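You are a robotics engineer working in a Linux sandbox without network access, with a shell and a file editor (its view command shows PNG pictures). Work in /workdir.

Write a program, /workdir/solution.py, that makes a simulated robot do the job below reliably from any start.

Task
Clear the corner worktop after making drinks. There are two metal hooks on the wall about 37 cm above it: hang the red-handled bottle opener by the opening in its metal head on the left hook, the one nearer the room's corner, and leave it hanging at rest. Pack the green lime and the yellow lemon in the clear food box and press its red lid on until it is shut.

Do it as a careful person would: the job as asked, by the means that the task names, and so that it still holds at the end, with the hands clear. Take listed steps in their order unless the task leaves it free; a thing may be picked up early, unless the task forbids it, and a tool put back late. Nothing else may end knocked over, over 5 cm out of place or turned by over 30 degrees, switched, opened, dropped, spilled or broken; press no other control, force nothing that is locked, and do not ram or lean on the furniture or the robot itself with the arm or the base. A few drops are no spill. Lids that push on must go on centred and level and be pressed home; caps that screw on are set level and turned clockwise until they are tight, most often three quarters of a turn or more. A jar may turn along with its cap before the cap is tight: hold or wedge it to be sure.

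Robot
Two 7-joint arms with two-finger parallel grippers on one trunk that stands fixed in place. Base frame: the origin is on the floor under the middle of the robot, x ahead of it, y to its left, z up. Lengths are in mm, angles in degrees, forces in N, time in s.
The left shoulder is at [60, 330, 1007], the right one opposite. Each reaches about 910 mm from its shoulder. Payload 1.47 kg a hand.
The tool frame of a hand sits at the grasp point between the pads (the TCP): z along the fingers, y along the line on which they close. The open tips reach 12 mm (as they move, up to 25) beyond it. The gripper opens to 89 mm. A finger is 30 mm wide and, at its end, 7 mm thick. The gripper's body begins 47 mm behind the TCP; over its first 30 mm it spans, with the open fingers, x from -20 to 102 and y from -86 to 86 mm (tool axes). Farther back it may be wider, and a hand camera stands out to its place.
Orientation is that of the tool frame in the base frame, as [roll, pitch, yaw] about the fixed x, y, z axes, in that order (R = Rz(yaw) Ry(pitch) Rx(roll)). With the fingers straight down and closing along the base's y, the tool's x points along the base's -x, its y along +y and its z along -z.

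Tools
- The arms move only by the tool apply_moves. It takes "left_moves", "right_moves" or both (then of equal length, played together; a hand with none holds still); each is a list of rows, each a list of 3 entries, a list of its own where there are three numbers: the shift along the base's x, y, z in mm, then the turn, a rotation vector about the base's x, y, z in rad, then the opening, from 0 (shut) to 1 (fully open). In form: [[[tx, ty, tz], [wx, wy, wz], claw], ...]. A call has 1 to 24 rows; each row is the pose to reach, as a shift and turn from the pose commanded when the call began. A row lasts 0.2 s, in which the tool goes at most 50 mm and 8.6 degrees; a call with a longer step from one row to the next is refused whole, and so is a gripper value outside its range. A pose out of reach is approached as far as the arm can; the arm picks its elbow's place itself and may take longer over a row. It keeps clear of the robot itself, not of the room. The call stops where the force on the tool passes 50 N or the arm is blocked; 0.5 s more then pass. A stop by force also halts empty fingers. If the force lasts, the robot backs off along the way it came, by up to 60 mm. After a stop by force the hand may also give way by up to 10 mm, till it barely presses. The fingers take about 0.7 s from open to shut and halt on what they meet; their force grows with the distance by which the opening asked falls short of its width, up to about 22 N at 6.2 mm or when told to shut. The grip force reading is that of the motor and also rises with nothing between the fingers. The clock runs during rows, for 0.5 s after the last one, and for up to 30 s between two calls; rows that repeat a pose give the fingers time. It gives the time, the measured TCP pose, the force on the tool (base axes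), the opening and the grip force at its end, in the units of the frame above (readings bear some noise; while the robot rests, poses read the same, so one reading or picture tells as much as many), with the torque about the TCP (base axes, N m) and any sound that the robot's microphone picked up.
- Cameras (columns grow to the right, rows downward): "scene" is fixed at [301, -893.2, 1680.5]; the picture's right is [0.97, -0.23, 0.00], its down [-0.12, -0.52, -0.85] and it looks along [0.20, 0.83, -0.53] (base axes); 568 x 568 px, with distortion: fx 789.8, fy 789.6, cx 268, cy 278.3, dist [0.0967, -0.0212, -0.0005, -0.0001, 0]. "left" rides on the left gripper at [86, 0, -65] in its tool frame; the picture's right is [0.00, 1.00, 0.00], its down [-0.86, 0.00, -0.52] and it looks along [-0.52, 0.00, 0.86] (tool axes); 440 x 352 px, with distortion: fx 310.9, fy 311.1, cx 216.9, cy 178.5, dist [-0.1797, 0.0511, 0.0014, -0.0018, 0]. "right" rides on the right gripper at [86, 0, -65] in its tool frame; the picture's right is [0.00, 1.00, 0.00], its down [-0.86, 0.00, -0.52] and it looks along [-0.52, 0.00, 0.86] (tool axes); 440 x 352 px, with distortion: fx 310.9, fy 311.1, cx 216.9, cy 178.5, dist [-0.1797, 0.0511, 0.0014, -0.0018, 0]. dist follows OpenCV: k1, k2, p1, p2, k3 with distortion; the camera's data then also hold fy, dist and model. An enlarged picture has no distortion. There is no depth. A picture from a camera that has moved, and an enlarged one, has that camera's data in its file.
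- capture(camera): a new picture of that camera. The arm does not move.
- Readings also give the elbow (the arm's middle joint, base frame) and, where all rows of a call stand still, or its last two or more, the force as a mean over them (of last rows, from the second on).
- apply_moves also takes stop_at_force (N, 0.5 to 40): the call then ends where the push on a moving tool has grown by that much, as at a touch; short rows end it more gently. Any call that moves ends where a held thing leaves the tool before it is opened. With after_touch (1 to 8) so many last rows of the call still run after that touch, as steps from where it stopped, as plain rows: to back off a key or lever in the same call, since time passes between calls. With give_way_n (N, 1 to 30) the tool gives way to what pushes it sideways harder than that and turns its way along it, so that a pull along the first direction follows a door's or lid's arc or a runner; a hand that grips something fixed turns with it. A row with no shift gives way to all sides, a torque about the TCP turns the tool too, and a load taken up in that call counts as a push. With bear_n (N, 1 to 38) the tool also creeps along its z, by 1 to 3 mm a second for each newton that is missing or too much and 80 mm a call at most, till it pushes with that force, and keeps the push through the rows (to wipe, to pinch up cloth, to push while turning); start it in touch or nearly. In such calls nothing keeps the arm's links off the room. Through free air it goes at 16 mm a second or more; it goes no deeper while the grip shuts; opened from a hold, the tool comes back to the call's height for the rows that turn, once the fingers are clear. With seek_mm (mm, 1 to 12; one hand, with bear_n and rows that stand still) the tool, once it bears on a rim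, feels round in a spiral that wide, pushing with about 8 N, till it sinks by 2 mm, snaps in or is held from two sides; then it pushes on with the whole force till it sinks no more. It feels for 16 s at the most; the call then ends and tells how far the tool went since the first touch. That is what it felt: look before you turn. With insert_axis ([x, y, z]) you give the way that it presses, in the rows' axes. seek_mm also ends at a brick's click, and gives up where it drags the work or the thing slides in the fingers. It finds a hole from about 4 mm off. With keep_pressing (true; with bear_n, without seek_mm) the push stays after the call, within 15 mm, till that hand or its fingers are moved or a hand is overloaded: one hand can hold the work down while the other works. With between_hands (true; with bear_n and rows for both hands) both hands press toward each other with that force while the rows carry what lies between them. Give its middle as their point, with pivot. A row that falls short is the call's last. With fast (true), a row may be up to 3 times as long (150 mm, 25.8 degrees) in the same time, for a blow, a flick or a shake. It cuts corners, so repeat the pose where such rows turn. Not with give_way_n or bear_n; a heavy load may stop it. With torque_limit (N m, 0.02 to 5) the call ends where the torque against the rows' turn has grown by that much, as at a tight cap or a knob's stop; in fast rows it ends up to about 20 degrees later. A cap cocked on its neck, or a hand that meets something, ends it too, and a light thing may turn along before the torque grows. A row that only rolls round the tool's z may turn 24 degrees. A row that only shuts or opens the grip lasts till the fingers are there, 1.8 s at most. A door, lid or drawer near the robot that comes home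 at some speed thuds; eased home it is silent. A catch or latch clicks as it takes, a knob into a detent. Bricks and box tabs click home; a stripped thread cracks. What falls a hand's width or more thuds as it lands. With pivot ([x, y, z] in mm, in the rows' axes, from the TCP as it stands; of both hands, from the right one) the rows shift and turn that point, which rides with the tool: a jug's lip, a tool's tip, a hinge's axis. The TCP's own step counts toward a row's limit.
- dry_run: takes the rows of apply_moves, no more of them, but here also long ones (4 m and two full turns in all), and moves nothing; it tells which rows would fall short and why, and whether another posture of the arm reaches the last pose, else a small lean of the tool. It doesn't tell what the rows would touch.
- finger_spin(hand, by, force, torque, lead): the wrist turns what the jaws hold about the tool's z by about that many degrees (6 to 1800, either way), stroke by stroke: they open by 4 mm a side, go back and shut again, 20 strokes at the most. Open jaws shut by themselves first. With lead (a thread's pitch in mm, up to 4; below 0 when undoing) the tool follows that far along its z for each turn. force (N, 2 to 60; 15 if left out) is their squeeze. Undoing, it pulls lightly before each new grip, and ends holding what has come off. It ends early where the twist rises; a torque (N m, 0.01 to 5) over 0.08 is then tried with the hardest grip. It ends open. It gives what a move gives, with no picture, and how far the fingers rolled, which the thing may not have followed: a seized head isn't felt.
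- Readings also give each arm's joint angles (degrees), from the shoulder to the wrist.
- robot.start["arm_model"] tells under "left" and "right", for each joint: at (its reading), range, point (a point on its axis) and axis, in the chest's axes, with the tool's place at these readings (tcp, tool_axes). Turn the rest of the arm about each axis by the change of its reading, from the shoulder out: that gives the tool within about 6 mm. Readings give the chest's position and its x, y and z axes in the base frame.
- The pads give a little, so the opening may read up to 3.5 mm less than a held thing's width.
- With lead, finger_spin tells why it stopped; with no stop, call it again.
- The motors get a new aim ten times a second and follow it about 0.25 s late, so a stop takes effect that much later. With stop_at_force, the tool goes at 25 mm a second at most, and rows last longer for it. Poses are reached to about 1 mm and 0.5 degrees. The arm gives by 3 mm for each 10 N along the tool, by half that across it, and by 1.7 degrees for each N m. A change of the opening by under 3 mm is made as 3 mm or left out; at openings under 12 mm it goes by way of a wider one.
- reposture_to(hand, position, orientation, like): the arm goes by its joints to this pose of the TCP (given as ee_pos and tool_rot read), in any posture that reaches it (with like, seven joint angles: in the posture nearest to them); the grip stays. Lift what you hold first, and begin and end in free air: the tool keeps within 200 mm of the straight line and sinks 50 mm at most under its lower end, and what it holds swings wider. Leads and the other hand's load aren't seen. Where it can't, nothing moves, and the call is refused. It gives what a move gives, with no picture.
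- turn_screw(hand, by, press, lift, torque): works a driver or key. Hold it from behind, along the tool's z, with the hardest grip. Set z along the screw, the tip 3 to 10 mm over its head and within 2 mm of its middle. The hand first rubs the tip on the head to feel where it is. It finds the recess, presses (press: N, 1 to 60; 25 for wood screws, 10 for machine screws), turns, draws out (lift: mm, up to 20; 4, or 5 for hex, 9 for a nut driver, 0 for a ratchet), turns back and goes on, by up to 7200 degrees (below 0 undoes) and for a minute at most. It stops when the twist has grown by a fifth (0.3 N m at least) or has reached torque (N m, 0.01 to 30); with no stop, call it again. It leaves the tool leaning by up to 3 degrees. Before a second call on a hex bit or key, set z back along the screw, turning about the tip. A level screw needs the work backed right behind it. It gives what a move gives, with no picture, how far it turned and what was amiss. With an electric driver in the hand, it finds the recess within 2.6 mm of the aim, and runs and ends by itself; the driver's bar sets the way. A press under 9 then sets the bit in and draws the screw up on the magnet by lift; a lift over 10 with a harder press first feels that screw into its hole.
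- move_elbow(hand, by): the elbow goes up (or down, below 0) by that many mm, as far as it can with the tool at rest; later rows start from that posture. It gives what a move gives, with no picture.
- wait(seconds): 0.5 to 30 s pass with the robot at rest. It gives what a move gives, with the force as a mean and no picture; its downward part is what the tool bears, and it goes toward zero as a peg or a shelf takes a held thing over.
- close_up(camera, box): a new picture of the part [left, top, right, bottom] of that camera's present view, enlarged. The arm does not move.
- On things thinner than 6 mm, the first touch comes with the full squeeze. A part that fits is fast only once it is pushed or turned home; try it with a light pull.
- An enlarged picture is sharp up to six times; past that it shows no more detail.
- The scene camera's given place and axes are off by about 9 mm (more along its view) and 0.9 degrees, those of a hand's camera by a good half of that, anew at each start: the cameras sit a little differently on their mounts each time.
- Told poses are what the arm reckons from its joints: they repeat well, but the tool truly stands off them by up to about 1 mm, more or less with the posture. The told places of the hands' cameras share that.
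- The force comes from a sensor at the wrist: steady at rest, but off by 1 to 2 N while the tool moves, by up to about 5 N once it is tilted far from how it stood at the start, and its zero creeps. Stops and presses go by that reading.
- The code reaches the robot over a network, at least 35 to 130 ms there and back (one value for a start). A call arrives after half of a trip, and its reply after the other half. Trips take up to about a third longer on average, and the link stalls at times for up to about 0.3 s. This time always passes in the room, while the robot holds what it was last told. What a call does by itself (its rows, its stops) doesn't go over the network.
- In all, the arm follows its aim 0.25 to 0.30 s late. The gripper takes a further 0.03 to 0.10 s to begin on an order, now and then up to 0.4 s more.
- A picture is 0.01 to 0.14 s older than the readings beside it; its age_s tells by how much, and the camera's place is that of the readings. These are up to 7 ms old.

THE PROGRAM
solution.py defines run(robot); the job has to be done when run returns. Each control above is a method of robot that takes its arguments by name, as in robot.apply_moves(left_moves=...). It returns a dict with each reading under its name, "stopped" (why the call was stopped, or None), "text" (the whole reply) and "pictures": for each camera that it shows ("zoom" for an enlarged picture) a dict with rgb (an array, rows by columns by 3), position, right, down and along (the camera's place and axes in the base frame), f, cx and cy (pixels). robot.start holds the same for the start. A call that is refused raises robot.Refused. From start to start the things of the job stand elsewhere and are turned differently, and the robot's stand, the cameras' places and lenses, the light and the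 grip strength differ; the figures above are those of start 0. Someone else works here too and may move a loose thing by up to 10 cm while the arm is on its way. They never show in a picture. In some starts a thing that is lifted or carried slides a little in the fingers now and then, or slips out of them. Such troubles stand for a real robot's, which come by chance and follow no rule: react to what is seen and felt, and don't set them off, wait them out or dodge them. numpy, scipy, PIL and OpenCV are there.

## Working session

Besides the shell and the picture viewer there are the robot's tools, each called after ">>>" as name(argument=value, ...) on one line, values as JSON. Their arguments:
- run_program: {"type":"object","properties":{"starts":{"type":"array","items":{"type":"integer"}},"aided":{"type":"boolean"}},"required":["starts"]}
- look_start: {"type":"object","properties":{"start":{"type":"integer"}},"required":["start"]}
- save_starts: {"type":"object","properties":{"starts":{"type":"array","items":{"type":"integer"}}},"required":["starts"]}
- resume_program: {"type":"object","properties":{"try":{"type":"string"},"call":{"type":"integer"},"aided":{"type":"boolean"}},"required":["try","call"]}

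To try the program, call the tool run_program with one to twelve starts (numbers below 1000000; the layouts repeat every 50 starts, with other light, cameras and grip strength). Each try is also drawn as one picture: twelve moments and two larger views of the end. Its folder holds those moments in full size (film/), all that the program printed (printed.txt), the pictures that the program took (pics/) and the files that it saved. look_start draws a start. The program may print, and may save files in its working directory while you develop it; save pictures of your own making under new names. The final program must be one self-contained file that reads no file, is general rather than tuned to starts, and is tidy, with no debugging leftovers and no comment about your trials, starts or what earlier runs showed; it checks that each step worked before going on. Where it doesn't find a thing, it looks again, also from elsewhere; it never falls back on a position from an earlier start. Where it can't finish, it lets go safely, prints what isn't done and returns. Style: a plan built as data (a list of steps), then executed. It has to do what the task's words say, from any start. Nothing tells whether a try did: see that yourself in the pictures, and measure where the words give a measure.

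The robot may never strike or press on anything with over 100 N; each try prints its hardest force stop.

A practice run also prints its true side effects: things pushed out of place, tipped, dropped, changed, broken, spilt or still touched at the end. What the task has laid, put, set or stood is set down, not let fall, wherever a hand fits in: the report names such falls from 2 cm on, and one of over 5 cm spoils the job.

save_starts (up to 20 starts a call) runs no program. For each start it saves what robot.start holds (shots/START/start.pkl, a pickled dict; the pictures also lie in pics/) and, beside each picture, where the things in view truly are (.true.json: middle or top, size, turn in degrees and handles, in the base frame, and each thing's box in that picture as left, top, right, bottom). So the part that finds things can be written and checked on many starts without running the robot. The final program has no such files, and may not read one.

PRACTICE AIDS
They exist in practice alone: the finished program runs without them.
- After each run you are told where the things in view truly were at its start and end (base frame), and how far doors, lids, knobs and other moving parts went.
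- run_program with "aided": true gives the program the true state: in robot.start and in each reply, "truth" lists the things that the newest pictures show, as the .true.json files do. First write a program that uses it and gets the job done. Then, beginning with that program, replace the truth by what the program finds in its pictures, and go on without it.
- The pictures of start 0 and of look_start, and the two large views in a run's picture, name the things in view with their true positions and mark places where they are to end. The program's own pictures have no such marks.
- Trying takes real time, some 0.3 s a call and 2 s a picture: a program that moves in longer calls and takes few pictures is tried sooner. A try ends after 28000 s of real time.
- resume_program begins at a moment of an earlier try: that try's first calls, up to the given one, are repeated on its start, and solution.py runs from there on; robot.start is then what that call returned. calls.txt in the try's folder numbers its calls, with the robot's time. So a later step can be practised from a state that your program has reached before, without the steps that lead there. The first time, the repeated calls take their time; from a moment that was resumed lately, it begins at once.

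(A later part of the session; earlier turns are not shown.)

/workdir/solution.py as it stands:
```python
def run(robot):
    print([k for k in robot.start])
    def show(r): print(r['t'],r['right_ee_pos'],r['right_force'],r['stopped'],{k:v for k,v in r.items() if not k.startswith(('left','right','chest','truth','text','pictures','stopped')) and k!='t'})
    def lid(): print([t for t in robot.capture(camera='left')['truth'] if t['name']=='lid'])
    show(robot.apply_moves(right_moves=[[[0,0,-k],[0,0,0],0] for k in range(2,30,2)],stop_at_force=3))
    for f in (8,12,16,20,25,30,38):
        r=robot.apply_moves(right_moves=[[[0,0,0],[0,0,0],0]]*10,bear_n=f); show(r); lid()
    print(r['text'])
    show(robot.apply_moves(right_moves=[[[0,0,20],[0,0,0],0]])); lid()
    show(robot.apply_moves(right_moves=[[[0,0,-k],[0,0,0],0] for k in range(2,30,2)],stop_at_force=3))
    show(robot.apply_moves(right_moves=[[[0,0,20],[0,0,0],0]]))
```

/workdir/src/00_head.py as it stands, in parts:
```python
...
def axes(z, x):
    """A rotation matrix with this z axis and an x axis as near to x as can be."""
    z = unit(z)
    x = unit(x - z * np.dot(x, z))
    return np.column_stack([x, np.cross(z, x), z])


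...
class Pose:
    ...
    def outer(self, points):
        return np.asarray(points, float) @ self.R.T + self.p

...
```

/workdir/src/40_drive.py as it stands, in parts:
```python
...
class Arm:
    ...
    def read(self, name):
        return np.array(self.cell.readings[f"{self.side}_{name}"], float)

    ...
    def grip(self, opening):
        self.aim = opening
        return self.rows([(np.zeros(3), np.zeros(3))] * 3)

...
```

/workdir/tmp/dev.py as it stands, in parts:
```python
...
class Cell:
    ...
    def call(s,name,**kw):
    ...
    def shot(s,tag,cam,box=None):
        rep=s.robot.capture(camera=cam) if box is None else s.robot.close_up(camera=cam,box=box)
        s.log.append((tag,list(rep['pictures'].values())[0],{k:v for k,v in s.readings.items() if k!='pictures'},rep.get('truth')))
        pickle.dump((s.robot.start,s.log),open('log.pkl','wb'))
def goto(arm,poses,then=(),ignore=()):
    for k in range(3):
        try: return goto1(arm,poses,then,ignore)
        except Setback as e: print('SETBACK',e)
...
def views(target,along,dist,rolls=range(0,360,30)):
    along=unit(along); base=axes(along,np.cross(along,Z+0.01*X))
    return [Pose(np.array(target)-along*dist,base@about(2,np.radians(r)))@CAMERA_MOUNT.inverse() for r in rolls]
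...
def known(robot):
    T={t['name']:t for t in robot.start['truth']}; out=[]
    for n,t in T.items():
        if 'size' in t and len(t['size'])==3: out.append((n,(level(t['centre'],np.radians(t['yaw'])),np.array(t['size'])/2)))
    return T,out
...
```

```bash
cd /workdir && cat src/50_vision.py src/55_shapes.py tmp/dev.py tmp/mk.sh tmp/vz.py tmp/c1.py tmp/sh.py tmp/geo.py
```

```text
# ---------------------------------------------------------------- pictures and outline fitting

FAINT_EDGE = 10.0


class Picture:
    """A picture of a hand's camera, with the pose and the opening of the hand that took it."""

    def __init__(self, data, arm):
        self.arm, self.tool, self.opening = arm, arm.pose, arm.read("width")
        self.rgb = cv2.GaussianBlur(np.float32(data["rgb"]), (0, 0), 0.7)
        self.focal = np.array([data["f"], data.get("fy", data["f"])])
        self.middle = np.array([data["cx"], data["cy"]])
        self.dist = np.array(data.get("dist", np.zeros(5)), float)
        self.hidden = np.zeros(self.rgb.shape[:2], np.uint8)
        for part in finger_parts(self.opening) + knuckle_parts(self.opening):
            self.hide(self.tool.outer(part.cloud))

    @property
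    def camera(self):
        return self.tool @ self.arm.mount

    def hide(self, cloud, margin=4):
        """Mark the place of a convex thing that stands in front."""
        uv = self.pixels(self.outline(cloud)[0])
        if len(uv) > 2:
            cv2.fillPoly(self.hidden, [np.int32(uv)], 1)
            cv2.polylines(self.hidden, [np.int32(uv)], True, 1, 2 * margin + 1)

    def pixels(self, points, camera=None):
        local = (camera or self.camera).inner(points)
        flat = local[..., :2] / np.maximum(local[..., 2:], 1)
        r2 = np.minimum((flat ** 2).sum(axis=-1, keepdims=True), 2)
        k1, k2, p1, p2, k3 = self.dist
        bent = flat * (1 + r2 * (k1 + r2 * (k2 + r2 * k3)) + 2 * flat @ [[p2], [p1]]) + r2 * [p2, p1]
        return self.middle + self.focal * bent

    def shows(self, uv, border=2, hidden_too=False):
        high = np.array(self.hidden.shape[::-1]) - 1
        inside = ((uv >= border) & (uv <= high - border)).all(axis=-1)
        u, v = np.moveaxis(np.clip(uv, 0, high).astype(int), -1, 0)
        return inside & (hidden_too | (self.hidden[v, u] == 0))

    def colours(self, uv):
        return cv2.remap(self.rgb, np.float32(uv), None, cv2.INTER_LINEAR, borderMode=cv2.BORDER_REPLICATE)

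    def outline(self, cloud, spacing=4.0):
        """Points along the outline of a convex cloud, and the outline's direction at each."""
        local = self.camera.inner(cloud)
        cloud, local = cloud[local[:, 2] > 20], local[local[:, 2] > 20]
        if len(cloud) < 3:
            return np.zeros((2, 0, 3))
        flat = self.focal * local[:, :2] / local[:, 2:]
        a = cv2.convexHull(np.float32(flat), returnPoints=False).ravel()
        b = np.roll(a, -1)
        way = np.append(0, np.cumsum(np.linalg.norm(flat[b] - flat[a], axis=1)))
        place = np.interp(np.linspace(0, way[-1], min(int(way[-1] / spacing) + 8, 600), endpoint=False), way,
                          np.arange(len(way)))
        k = place.astype(int)
        side = cloud[b[k]] - cloud[a[k]]
        return cloud[a[k]] + side * (place - k)[:, None], unit(side)

    def edges(self, points, directions, colour, reach, hidden_too=False):
        """Look across an outline for the place where the colour falls off.

        Gives the points that are in view, their outward normals, the edges found and how strong these are.
        """
        uv = self.pixels(points)
        seen = self.shows(uv, 3, hidden_too)
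        points, uv = points[seen], uv[seen]
        if not len(uv):
            return points, uv, uv, np.zeros(0)
        normals = unit(self.pixels(points + 0.1 * directions[seen]) - uv)[:, ::-1] * [1, -1]
        steps = np.arange(-np.ceil(reach) - 1.5, np.ceil(reach) + 1.6, 0.5)
        probes = uv[:, None] + steps[:, None] * normals[:, None]
        profile = self.colours(probes) @ colour
        fall = (profile[:, :-4] + profile[:, 1:-3] - profile[:, 3:-1] - profile[:, 4:]) / 2
        steps = steps[2:-2]
        peak = (fall[:, 1:-1] >= fall[:, :-2]) & (fall[:, 1:-1] > fall[:, 2:])
        peak &= self.shows(probes[:, 3:-3], 1, hidden_too)
        k = 1 + (peak * np.maximum(fall[:, 1:-1], 0) / (1 + (steps[1:-1] / reach) ** 2)).argmax(axis=1)
        rows = np.arange(len(k))
        before, strength, after = fall[rows, k - 1], fall[rows, k], fall[rows, k + 1]
        shift = steps[k] + 0.25 * np.clip((after - before) / np.maximum(2 * strength - before - after, 1e-6), -1, 1)
        return points, normals, uv + shift[:, None] * normals, strength * peak[rows, k - 1]


@dataclass
class Part:
    """A convex piece of a thing, and the mix of red, green and blue in which it outshines what is round it."""
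    cloud: np.ndarray
    colour: np.ndarray


class Edges:
    """The edges that a picture shows along the outline of a shape at a given pose."""

    def __init__(self, picture, parts, pose, reach, hidden_too=False):
        self.picture, found = picture, []
        outlines = [picture.outline(pose.outer(part.cloud)) for part in parts]
        contours = [np.float32(picture.pixels(points)) for points, _ in outlines]
        for part, (points, directions), own in zip(parts, outlines, contours):
            free = np.ones(len(points), bool)
            for contour in contours:
                if contour is not own and len(contour):
                    free &= np.array([cv2.pointPolygonTest(contour, uv, True) < -1.5 for uv in own.tolist()], bool)
            points, normals, edges, strength = picture.edges(points[free], directions[free], part.colour, reach, hidden_too)
            usual = max(np.percentile(strength, 70), FAINT_EDGE) if len(strength) else 1
            found.append((pose.inner(points), normals, edges, np.clip(2.5 * strength / usual - 0.5, 0, 1)))
        self.points, self.normals, self.edges, self.weights = (np.concatenate(column) for column in zip(*found))

    def misses(self, pose, camera=None):
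        return ((self.picture.pixels(pose.outer(self.points), camera) - self.edges) * self.normals).sum(axis=1)


def nudged(pose, change):
    """The pose after a shift and a turn vector, both in its own axes."""
    return pose @ Pose(change[:3], turn(change[3:]))


def settle(misses, weights, change, spread, scale):
    """Improve the change of some parameters, each with its expected spread, till the misses are least."""
    steps = np.diag(np.asarray(spread, float))[np.nonzero(spread)]
    for _ in range(2):
        r = misses(change)
        J = np.column_stack([(misses(change + 1e-3 * step) - r) / 1e-3 for step in steps])
        so_far, move = steps @ change / (steps ** 2).sum(axis=1), np.zeros(len(steps))
        for _ in range(4):
            JW = J.T * weights / (1 + ((r + J @ move) / scale) ** 2) ** 2
            move = -np.linalg.solve(JW @ J + np.eye(len(steps)), JW @ r + so_far)
        change = change + move @ steps
    return change


@dataclass
class Fit:
    pose: Pose
    support: float      # the share of the outline in view that lies on an edge
    count: int          # how many points of the outline were in view


def fit(pictures, parts, guess, spread, reaches=(12, 8, 5, 3, 2)):
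    """Move a shape from a guessed pose till its outline lies on the edges that the pictures show."""
    change = np.zeros(6)
    for reach in reaches:
        edges = [Edges(picture, parts, nudged(guess, change), reach) for picture in pictures]
        weights = np.concatenate([e.weights for e in edges])
        if len(weights) < 8:
            return Fit(guess, 0.0, 0)

        def misses(c):
            pose = nudged(guess, c)
            return np.concatenate([e.misses(pose) for e in edges])

        change = settle(misses, weights, change, spread, 0.6 * reach)
    return Fit(nudged(guess, change), float(np.mean(weights / (1 + (misses(change) / 1.5) ** 4))), len(weights))


# ---------------------------------------------------------------- shapes

LIGHT, RED, CITRUS = np.array([1, 1, 1]) / 3, np.array([1, -0.5, -0.5]), np.array([0.5, 0.5, -1])


def slab(*sections):
    """Points round rectangles with round corners, each given as (z, half length, half width, radius)."""
    arc = np.linspace(0, np.pi / 2, 7)
    return np.array([(i * (a - r + r * np.cos(t)), j * (b - r + r * np.sin(t)), z)
                     for z, a, b, r in sections for i in (-1, 1) for j in (-1, 1) for t in arc])


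def lathe(*sections):
    """Points round circles about the x axis, each given as (x, radius)."""
    return np.array([(x, r * np.cos(t), r * np.sin(t)) for x, r in sections for t in np.arange(24) * np.pi / 12])


def finger_parts(opening, P=(15, 7, 3, 0, 1.5, 1, 7, 12, 10, 4, 0)):
    half, thick, radius, gap, rubber, inset, rib_half, rib_thick, rib_back, rib_radius, dz = P
    parts = []
    for s in (-1, 1):
        place = Pose(np.array([0, s * (opening / 2 + gap), tip_reach(opening) + dz - 20]), np.array([X, s * Z, Y]))
        plate = slab((0, half - inset, 20 - inset, radius), (rubber, half, 20, radius), (thick, half, 20, radius))
        rib = slab((thick, rib_half, 20 - rib_back / 2, rib_radius), (rib_thick, rib_half, 20 - rib_back / 2, rib_radius))
        parts += [Part(place.outer(plate), -LIGHT), Part(place.outer(rib - rib_back / 2 * Y), -LIGHT)]
    return parts


def knuckle_parts(opening):
    return [Part(slab((-30, 12, 14, 3), (0, 12, 14, 3)) + [0, s * (opening / 2 + 14), tip_reach(opening) - 36], -LIGHT)
            for s in (-1, 1)]

import pickle
np.set_printoptions(precision=1,suppress=True,linewidth=170)
class Cell:
    def __init__(s,robot,room):
        s.robot=robot; s.readings=dict(robot.start); s.room=room; s.rng=np.random.default_rng(0); s.log=[]; s.things=[]
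        s.arms={x:Arm(s,x) for x in SIDES}
    def blocks(s,ignore=()): return [b for n,b in s.things if n not in ignore]
    def call(s,name,**kw):
        try: rep=getattr(s.robot,name)(**kw)
        except s.robot.Refused as e: print('  REFUSED',name,kw.get('like'),e); raise
        s.readings.update(rep); s.rep=rep
        extra={k:v for k,v in rep.items() if not k.startswith(('left_','right_','chest','truth','text','pictures','stopped','taken','right joints','left joints')) and k not in ('t','stops so far')}
        if name=='reposture_to':
            d=np.array(rep[kw['hand']+'_joint angles'])-kw['like']
            a=s.arms[kw['hand']]; cc=a.kin.body(np.radians([kw['like'],rep[kw['hand']+'_joint angles']]),hand_balls(88))[0]; e=np.linalg.norm(cc[0]-cc[1],axis=1)[9:].max()
            if e>12: print('  hop dev %.0f'%e,np.array(kw['like']),d)
        if extra or rep['stopped']: print('  !',name,rep.get('t'),rep['stopped'],extra)
        return rep['stopped']
    def shot(s,tag,cam,box=None):
        rep=s.robot.capture(camera=cam) if box is None else s.robot.close_up(camera=cam,box=box)
        s.log.append((tag,list(rep['pictures'].values())[0],{k:v for k,v in s.readings.items() if k!='pictures'},rep.get('truth')))
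        pickle.dump((s.robot.start,s.log),open('log.pkl','wb'))
def goto(arm,poses,then=(),ignore=()):
    for k in range(3):
        try: return goto1(arm,poses,then,ignore)
        except Setback as e: print('SETBACK',e)
def goto1(arm,poses,then=(),ignore=()):
    S=arm.space(ignore=ignore); best=(np.inf,None,None)
    for P in poses:
        if S.tool_clearance(P)<3: continue
        c,q=S.best_posture([P]+[f(P) for f in then],arm.q)
        if c<best[0]: best=(c,q,P)
    if best[1] is None: print('NO POSE',poses[0].p); return None
    arm.travel(best[1],ignore); print(arm.side,'t',arm.cell.readings['t'],'cost %.2f'%best[0],arm.pose.p,np.degrees(arm.q)); return best[2]
def views(target,along,dist,rolls=range(0,360,30)):
    along=unit(along); base=axes(along,np.cross(along,Z+0.01*X))
    return [Pose(np.array(target)-along*dist,base@about(2,np.radians(r)))@CAMERA_MOUNT.inverse() for r in rolls]
def glide(arm,P,**kw):
    pred=arm.space().follow(arm.q[None],[arm.pose,P]); st=arm.glide(P,**kw)
    print(' glide',arm.side,arm.pose.p,'F',arm.read('force'),'dq',np.degrees(arm.q-pred[0][0]) if not st else '','ag %.2f'%pred[2][0]); return st
def touch(arm,P,depth=40,force=3,ignore=()):
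    if not isinstance(P,list): P=[P]
    P=goto(arm,[p.backed(20) for p in P],[lambda p:p.backed(-depth)],ignore)
    if P is None: return
    glide(arm,P.backed(-depth),step=2,stop_at_force=force); Q=arm.pose; print('  TOUCH',Q.p,'tip',Q.p+25*Q.R[:,2],arm.read('force'))
    glide(arm,P)

def known(robot):
    T={t['name']:t for t in robot.start['truth']}; out=[]
    for n,t in T.items():
        if 'size' in t and len(t['size'])==3: out.append((n,(level(t['centre'],np.radians(t['yaw'])),np.array(t['size'])/2)))
    return T,out
def zoomat(c,tag,cam,point,width):
    a=c.arms[cam]; v=(a.pose@CAMERA_MOUNT).inner(point); u=216.9+311*v[0]/v[2]; w=178.5+311*v[1]/v[2]; h=311*width/v[2]/2
    u=np.clip(u,h,440-h); w=np.clip(w,.8*h,352-.8*h)
    c.shot(tag,cam,[int(u-h),int(w-.8*h),int(u+h),int(w+.8*h)])

def tru(c,name):
    for t in c.log[-1][3]:
        if t['name']==name: return t
#!/bin/bash
# build an experiment: core + dev helpers + stdin
cd /workdir; cat src/00_head.py src/10_arm.py src/20_room.py src/30_plan.py src/40_drive.py tmp/dev.py - > solution.py
import pickle,time,glob,sys
exec(''.join(open(f).read() for f in sorted(glob.glob('/workdir/src/[0-6]*.py'))))
sys.path.insert(0,'/workdir/tmp'); import geo; from mont import mont
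np.set_printoptions(precision=2,suppress=True,linewidth=170)
def trueroom(s):
    if s%50==39:
        R=about(2,np.radians(-45)); return Pose(np.array([856.5,-491,800])+R@np.array([877-853,452-158,0]),R)
    return Pose(np.array([877,452,800.])+geo.offset(s%50))
class FakeArm:
    def __init__(s,side): s.side=side; s.mount=CAMERA_MOUNT
    read=Arm.read; pose=Arm.pose
    def pic(s,data,rep,told=False):
        s.cell=s; s.readings=rep; p=Picture(data,s); p.raw=data['rgb']
        if told: p.tool=Pose(data['position'],np.column_stack([data[k] for k in('right','down','along')]))@CAMERA_MOUNT.inverse()
        return p
def loadrun(run,told=False):
    st,LOG=pickle.load(open(glob.glob(f'/workdir/runs/{run}*/log.pkl')[0],'rb')); A={x:FakeArm(x) for x in SIDES}; P={}
    for tag,d,rep,tr in LOG:
        x=min(SIDES,key=lambda x:abs(np.linalg.norm(d['position']-rep[x+'_ee_pos'])-108)); P[tag]=A[x].pic(d,rep,told); P[tag].truth={t['name']:t for t in tr or []}
    return A,P
def draw(p,items,sc=2,g=0.7,reach=None,crop=None):
    im=cv2.resize(np.ascontiguousarray(p.raw[...,::-1]),None,fx=sc,fy=sc,interpolation=cv2.INTER_CUBIC); im=(255*(im/255.)**g).astype(np.uint8); pts=[]
    for parts,pose in items:
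        for part in parts:
            uv=p.pixels(p.outline(pose.outer(part.cloud),3)[0]); pts.append(uv)
            for u in uv: cv2.circle(im,tuple((((u+.5)*sc-.5)*16).astype(int).tolist()),12,(0,255,0),-1,cv2.LINE_AA,4)
    if crop and pts:
        m=(np.vstack(pts).min(0)+np.vstack(pts).max(0))/2*sc; im=cv2.getRectSubPix(im,crop,tuple(m.tolist()))
    return im
def bundle(obs,x0,spread,reaches=(10,6,4,3,2,2)):
    """obs(x) -> list of (picture,parts,pose,mount,hidden_too); free shape fit by distance to outline."""
    x=np.zeros(len(x0)); x0=np.array(x0,float)
    for reach in reaches:
        E=[]
        for p,parts,pose,mount,h in obs(x0+x):
            p.arm.mount=mount; e=Edges(p,parts,pose,reach,h is True or callable(h))
            if callable(h): e.weights=e.weights*h(e.points)
            k=e.weights>0.05; E.append((e.edges[k],e.weights[k]))
        def misses(x):
            out=[]
            for (p,parts,pose,mount,h),(ed,w) in zip(obs(x0+x),E):
                p.arm.mount=mount; best=np.full(len(ed),1e9)
                for part in parts:
                    c=pose.outer(part.cloud); L=p.camera.inner(c); idx=cv2.convexHull(np.float32(1000*L[:,:2]/L[:,2:]),returnPoints=False).ravel()
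                    a=c[idx]; b=np.roll(a,-1,0); n=np.ceil(np.linalg.norm(b-a,axis=1)/6).astype(int); pts=np.vstack([np.linspace(a[i],b[i],n[i],endpoint=False) for i in range(len(a))])
                    A=p.pixels(pts); D=np.roll(A,-1,0)-A; rel=ed[:,None]-A; t=np.clip((rel*D).sum(2)/((D*D).sum(1)+1e-12),0,1); d=np.linalg.norm(rel-t[...,None]*D,axis=2); k=d.argmin(1); r=np.arange(len(ed))
                    best=np.minimum(best,d[r,k]*np.sign(rel[r,k,0]*D[k,1]-rel[r,k,1]*D[k,0]))
                out.append(best)
            misses.parts=out; return np.concatenate(out)
        x=settle(misses,np.concatenate([w for _,w in E]),x,spread,0.6*reach)
    misses(x); print('median miss',np.array([np.median(np.abs(m)) if len(m) else -1 for m in misses.parts])); return x0+x
from vz import *
for told in (False,True):
  A,P=loadrun('014',told); tags=['hook0','hook1','hook3','hook4','hook5']
  def plate(a,b): return [Part(slab((0,b,a,0.1),(0.6,b,a,0.1)),np.array([0,0,-1.]))]
  def obs(x):
    m=nudged(CAMERA_MOUNT,x[:6]); pose=Pose(x[6:9],axes(-X,Z))
    return [(P[t],plate(*x[9:11]),pose,m,False) for t in tags]
  x=bundle(obs,[0]*6+[827,208,1194,39,23],[3,3,3,.006,.006,.006,5,5,5,3,3],(14,10,6,4,3,2,2)); print(x[:3],np.degrees(x[3:6]),x[6:])
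  if not told:
    ims=[draw(p,[(parts,pose),(finger_parts(88.8),p.tool)]) for p,parts,pose,_,_ in obs(x)[:4]]; mont(ims,2,'m1.png')
import sys,pickle,re,cv2,numpy as np,glob
sys.path.insert(0,'/workdir/tmp'); from mont import mont
run,pat,cols,sc=sys.argv[1],sys.argv[2],int(sys.argv[3]),float(sys.argv[4]); g=float(sys.argv[5]) if len(sys.argv)>5 else 1; upright=len(sys.argv)>6
st,LOG=pickle.load(open(glob.glob(f'/workdir/runs/{run}*/log.pkl')[0],'rb')); ims=[]
for tag,pic,rep,_ in LOG:
    if re.match(pat,tag):
        im=np.ascontiguousarray(pic['rgb'][...,::-1]); im=(255*(im/255.)**g).astype(np.uint8); h,w=im.shape[:2]
        a=np.degrees(np.arctan2(pic['right'][2],-pic['down'][2])) if upright else 0
        im=cv2.warpAffine(im,np.array([[sc],[sc]])*cv2.getRotationMatrix2D((w/2,h/2),a,1),(int(w*sc),int(h*sc)),flags=cv2.INTER_CUBIC)
        cv2.putText(im,tag,(3,12),0,0.45,(0,255,255)); ims.append(im)
mont(ims,cols,'/workdir/tmp/m1.png',1)
import sys,json; sys.path.insert(0,'/workdir/tmp')
from kin import *
np.set_printoptions(precision=1,suppress=True,linewidth=150)
def truth(s):
    T={}
    for c in ['scene','left','right']:
        for t in json.load(open(f'/workdir/shots/{s}/pics/000_{c}.true.json'))['things']: T[t['name']]=t
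    return T
def offset(s):
    T=truth(s)
    if 'left corner hook' in T: return np.array(T['left corner hook']['top'])-[853,158,1172]
    if 'light switch' in T: return np.array(T['light switch']['centre'])-[455,440,1236]
    return np.array(T['lid']['centre'])-[509,-130,813]
def load(s): return pickle.load(open(f'/workdir/shots/{s}/start.pkl','rb'))
def roompic(s,c):
    p=dict(load(s)['pictures'][c]); p['position']=p['position']-offset(s); return p
def ray(pic,u,v):
    K=np.array([[pic['f'],0,pic['cx']],[0,pic.get('fy',pic['f']),pic['cy']],[0,0,1]])
    x,y=cv2.undistortPoints(np.array([[[u,v]]],float),K,np.array(pic.get('dist',[0.]*5),float))[0,0]
    d=pic['along']+x*pic['right']+y*pic['down']; return d/np.linalg.norm(d)
def hit(pic,u,v,ax,val):
    d=ray(pic,u,v); return pic['position']+d*(val-pic['position'][ax])/d[ax]
def tri(*obs):
    A=np.zeros((3,3));b=np.zeros(3)
    for pic,u,v in obs:
        d=ray(pic,u,v); M=np.eye(3)-np.outer(d,d); A+=M; b+=M@pic['position']
    X=np.linalg.solve(A,b); return X,[round(float(np.linalg.norm(np.cross(ray(p,u,v),X-p['position']))),1) for p,u,v in obs]
```

```bash
cd /workdir/tmp && sed -i 's/\[827,208,1194,39,23\]/[828,208,1218,43.5,25.5]/' c1.py && time python c1.py && cat mont.py && ls /workdir/runs/014_start18 /workdir/runs/014_start18/pics | head -80
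```

```text
median miss [0.15 0.19 0.6  0.12 0.33]
[ 1.21 -1.6  -0.68] [0.58 0.34 0.06] [ 819.73  209.67 1219.91   41.33   24.46]
median miss [0.16 0.27 0.95 0.11 0.63]
[ 0.94 -0.15 -0.89] [0.8  0.42 0.02] [ 820.34  209.42 1220.6    41.35   24.37]
import sys, cv2, numpy as np
def mont(files, cols, out, scale=1.0, label=True):
    ims=[]
    for f in files:
        im=cv2.imread(f) if isinstance(f,str) else f
        im=cv2.resize(im,None,fx=scale,fy=scale,interpolation=cv2.INTER_AREA if scale<1 else cv2.INTER_CUBIC)
        if label and isinstance(f,str): cv2.putText(im,f[-32:],(3,12),0,0.4,(0,255,255),1)
        ims.append(im)
    h=max(i.shape[0] for i in ims); w=max(i.shape[1] for i in ims)
    rows=(len(ims)+cols-1)//cols
    M=np.zeros((rows*h,cols*w,3),np.uint8)
    for k,i in enumerate(ims):
        M[(k//cols)*h:(k//cols)*h+i.shape[0],(k%cols)*w:(k%cols)*w+i.shape[1]]=i
    cv2.imwrite(out,M)
if __name__=='__main__':
    mont(sys.argv[4:],int(sys.argv[2]),sys.argv[1],float(sys.argv[3]))
/workdir/runs/014_start18:
calls.txt
film
film.png
log.pkl
pics
printed.txt
solution.py

/workdir/runs/014_start18/pics:
000_left.json
000_left.png
000_right.json
000_right.png
000_scene.json
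000_scene.png
003_right.json
003_right.png
004_zoom.json
004_zoom.png
008_right.json
008_right.png
009_zoom.json
009_zoom.png
012_right.json
012_right.png
013_zoom.json
013_zoom.png
019_right.json
019_right.png
020_zoom.json
020_zoom.png
025_right.json
025_right.png
026_zoom.json
026_zoom.png
036_left.json
036_left.png
037_zoom.json
037_zoom.png
040_left.json
040_left.png
041_zoom.json
041_zoom.png
046_left.json
046_left.png
047_zoom.json
047_zoom.png
049_left.json
049_left.png
050_zoom.json
050_zoom.png
059_left.json
059_left.png
060_zoom.json
060_zoom.png
065_left.json
065_left.png
066_zoom.json
066_zoom.png
070_left.json
070_left.png
071_zoom.json
071_zoom.png
073_left.json
073_left.png
074_zoom.json
074_zoom.png
077_left.json
077_left.png
078_zoom.json
078_zoom.png
081_left.json
081_left.png
082_zoom.json
082_zoom.png
087_left.json
087_left.png
088_zoom.json
088_zoom.png
real	0m3.062s
user	0m2.605s
sys	0m0.310s
```

View /workdir/tmp/m1.png

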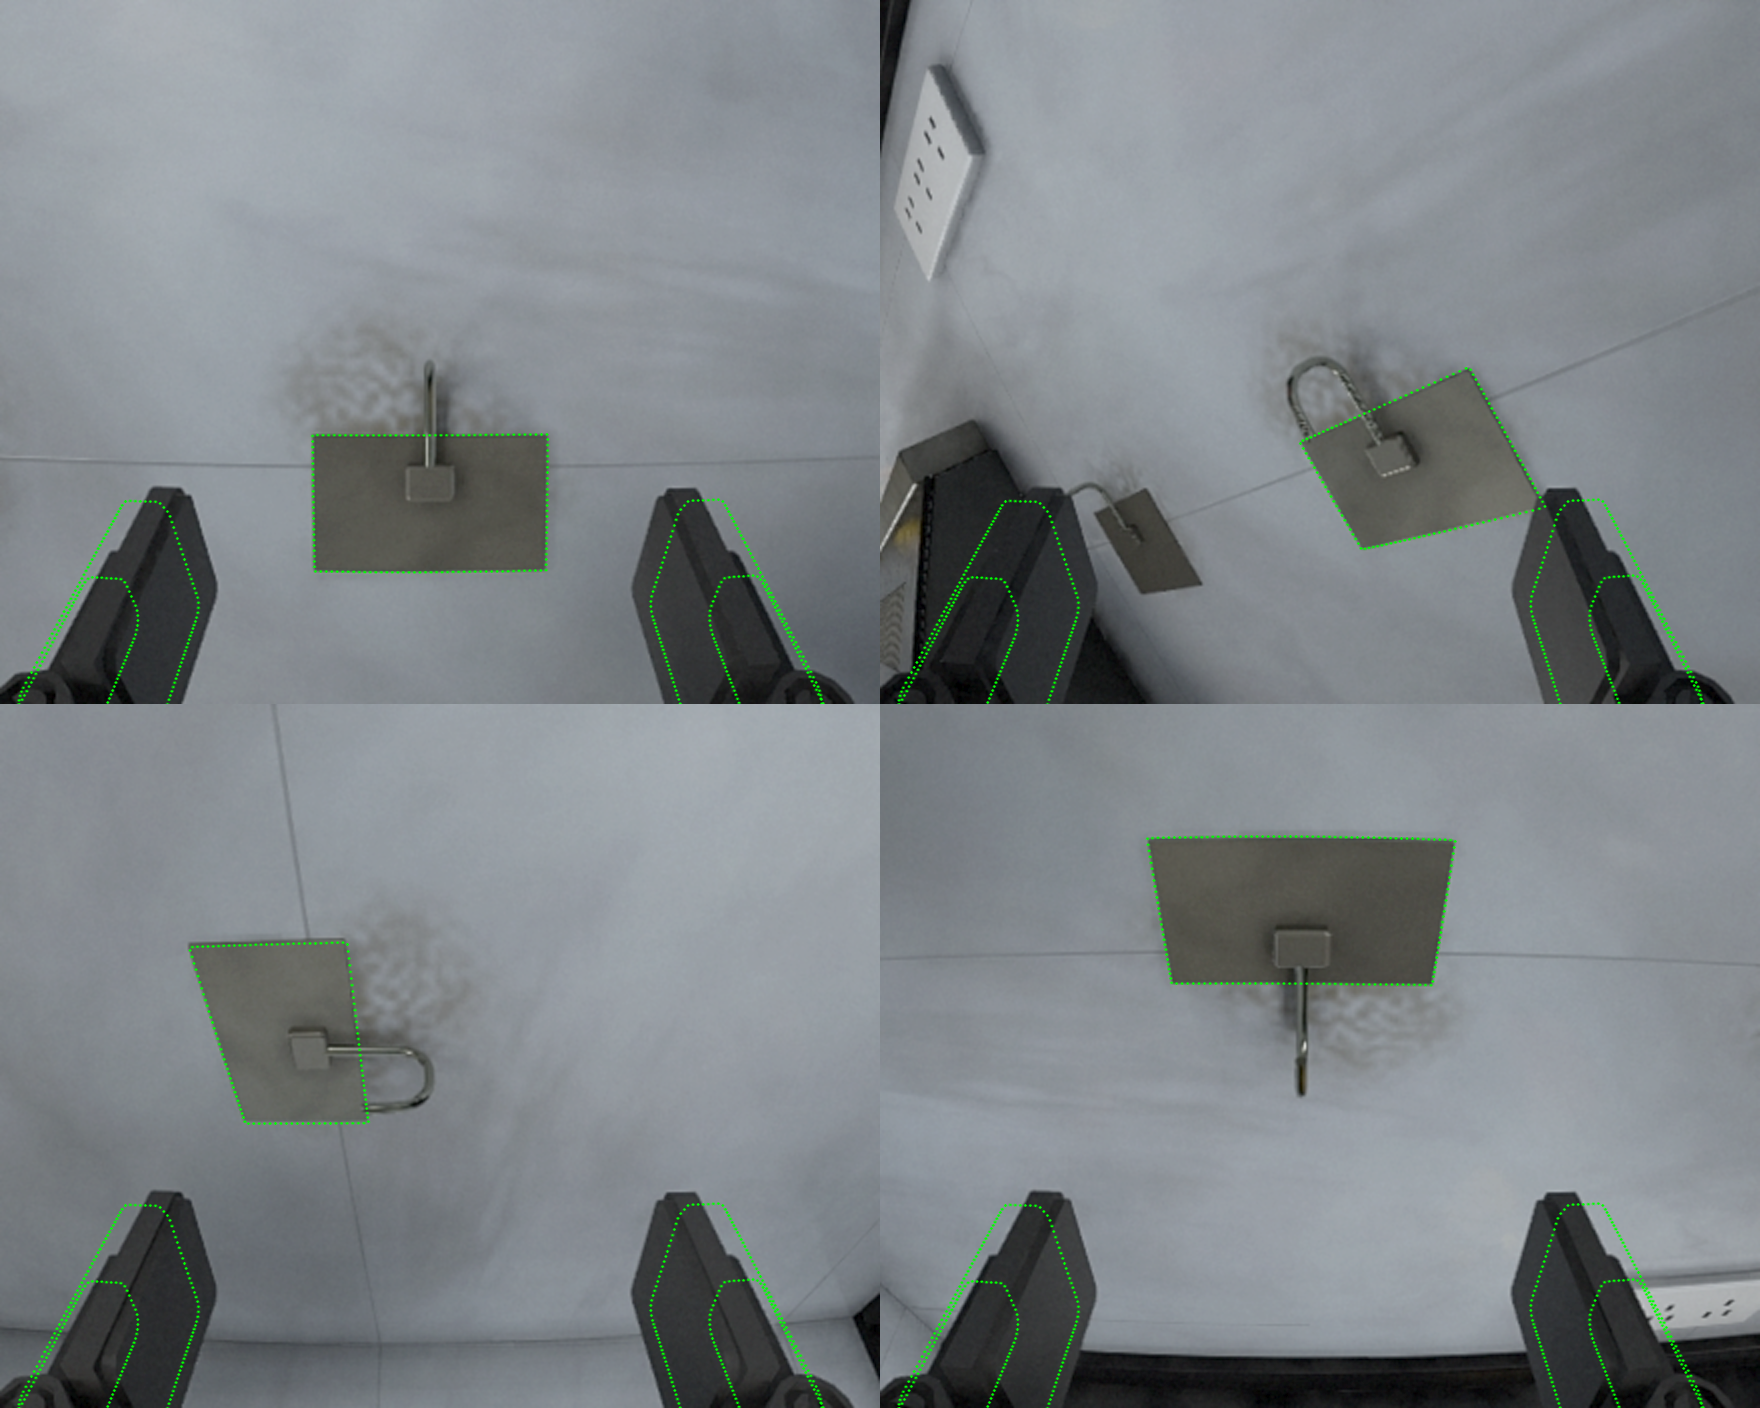

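```bash
cd /workdir && tmp/mk.sh <<'E'
def run(robot):
    T,things=known(robot)
    if 'left corner hook' in T: off=np.array(T['left corner hook']['top'])-[853,158,1172]
    else: off=np.array(T['lid']['centre'])-[509,-130,813]
    room=Pose(np.array([877,452,800.])+np.round(off/50)*50); print(room.p)
    c=Cell(robot,room); c.things=things
    for side,y in (('right',-420),('left',-150)):
        a=c.arms[side]
        goto(a,views(room.outer([0,y,260]),X-0.3*Z,260))
        for o in (88.8,60,30,0):
            a.grip(o); robot.wait(seconds=0.5); c.call('wait',seconds=0.5); c.shot(f'{side}f{int(o)}',side); print(side,o,a.read('width'))
        if side=='left':
            c.shot('leftz0',side,[140,180,300,308]); a.grip(88.8); c.call('wait',seconds=0.5); c.shot('leftz88',side,[0,224,160,352])
        else:
            a.grip(88.8); goto(a,[Pose(np.array([300,-300,1300.]),axes(-Z,-X))])
    a=c.arms['left']; k=0
    for d,dist,rolls in ((X,170,(0,30,330)),(X,170,(150,180,210)),(X+0.7*Y,170,(60,90,120)),(X+0.7*Y,170,(240,270,300)),(X-0.8*Z,170,(0,180)),(X+0.5*Z,170,(0,180)),(X-0.5*Y,180,(90,270)),(X,300,range(0,360,45))):
        if goto(a,views(room.outer([-5,-294,415]),d,dist,rolls)): c.shot(f'plate{k}','left'); k+=1
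E
```

```text
(no output)
```

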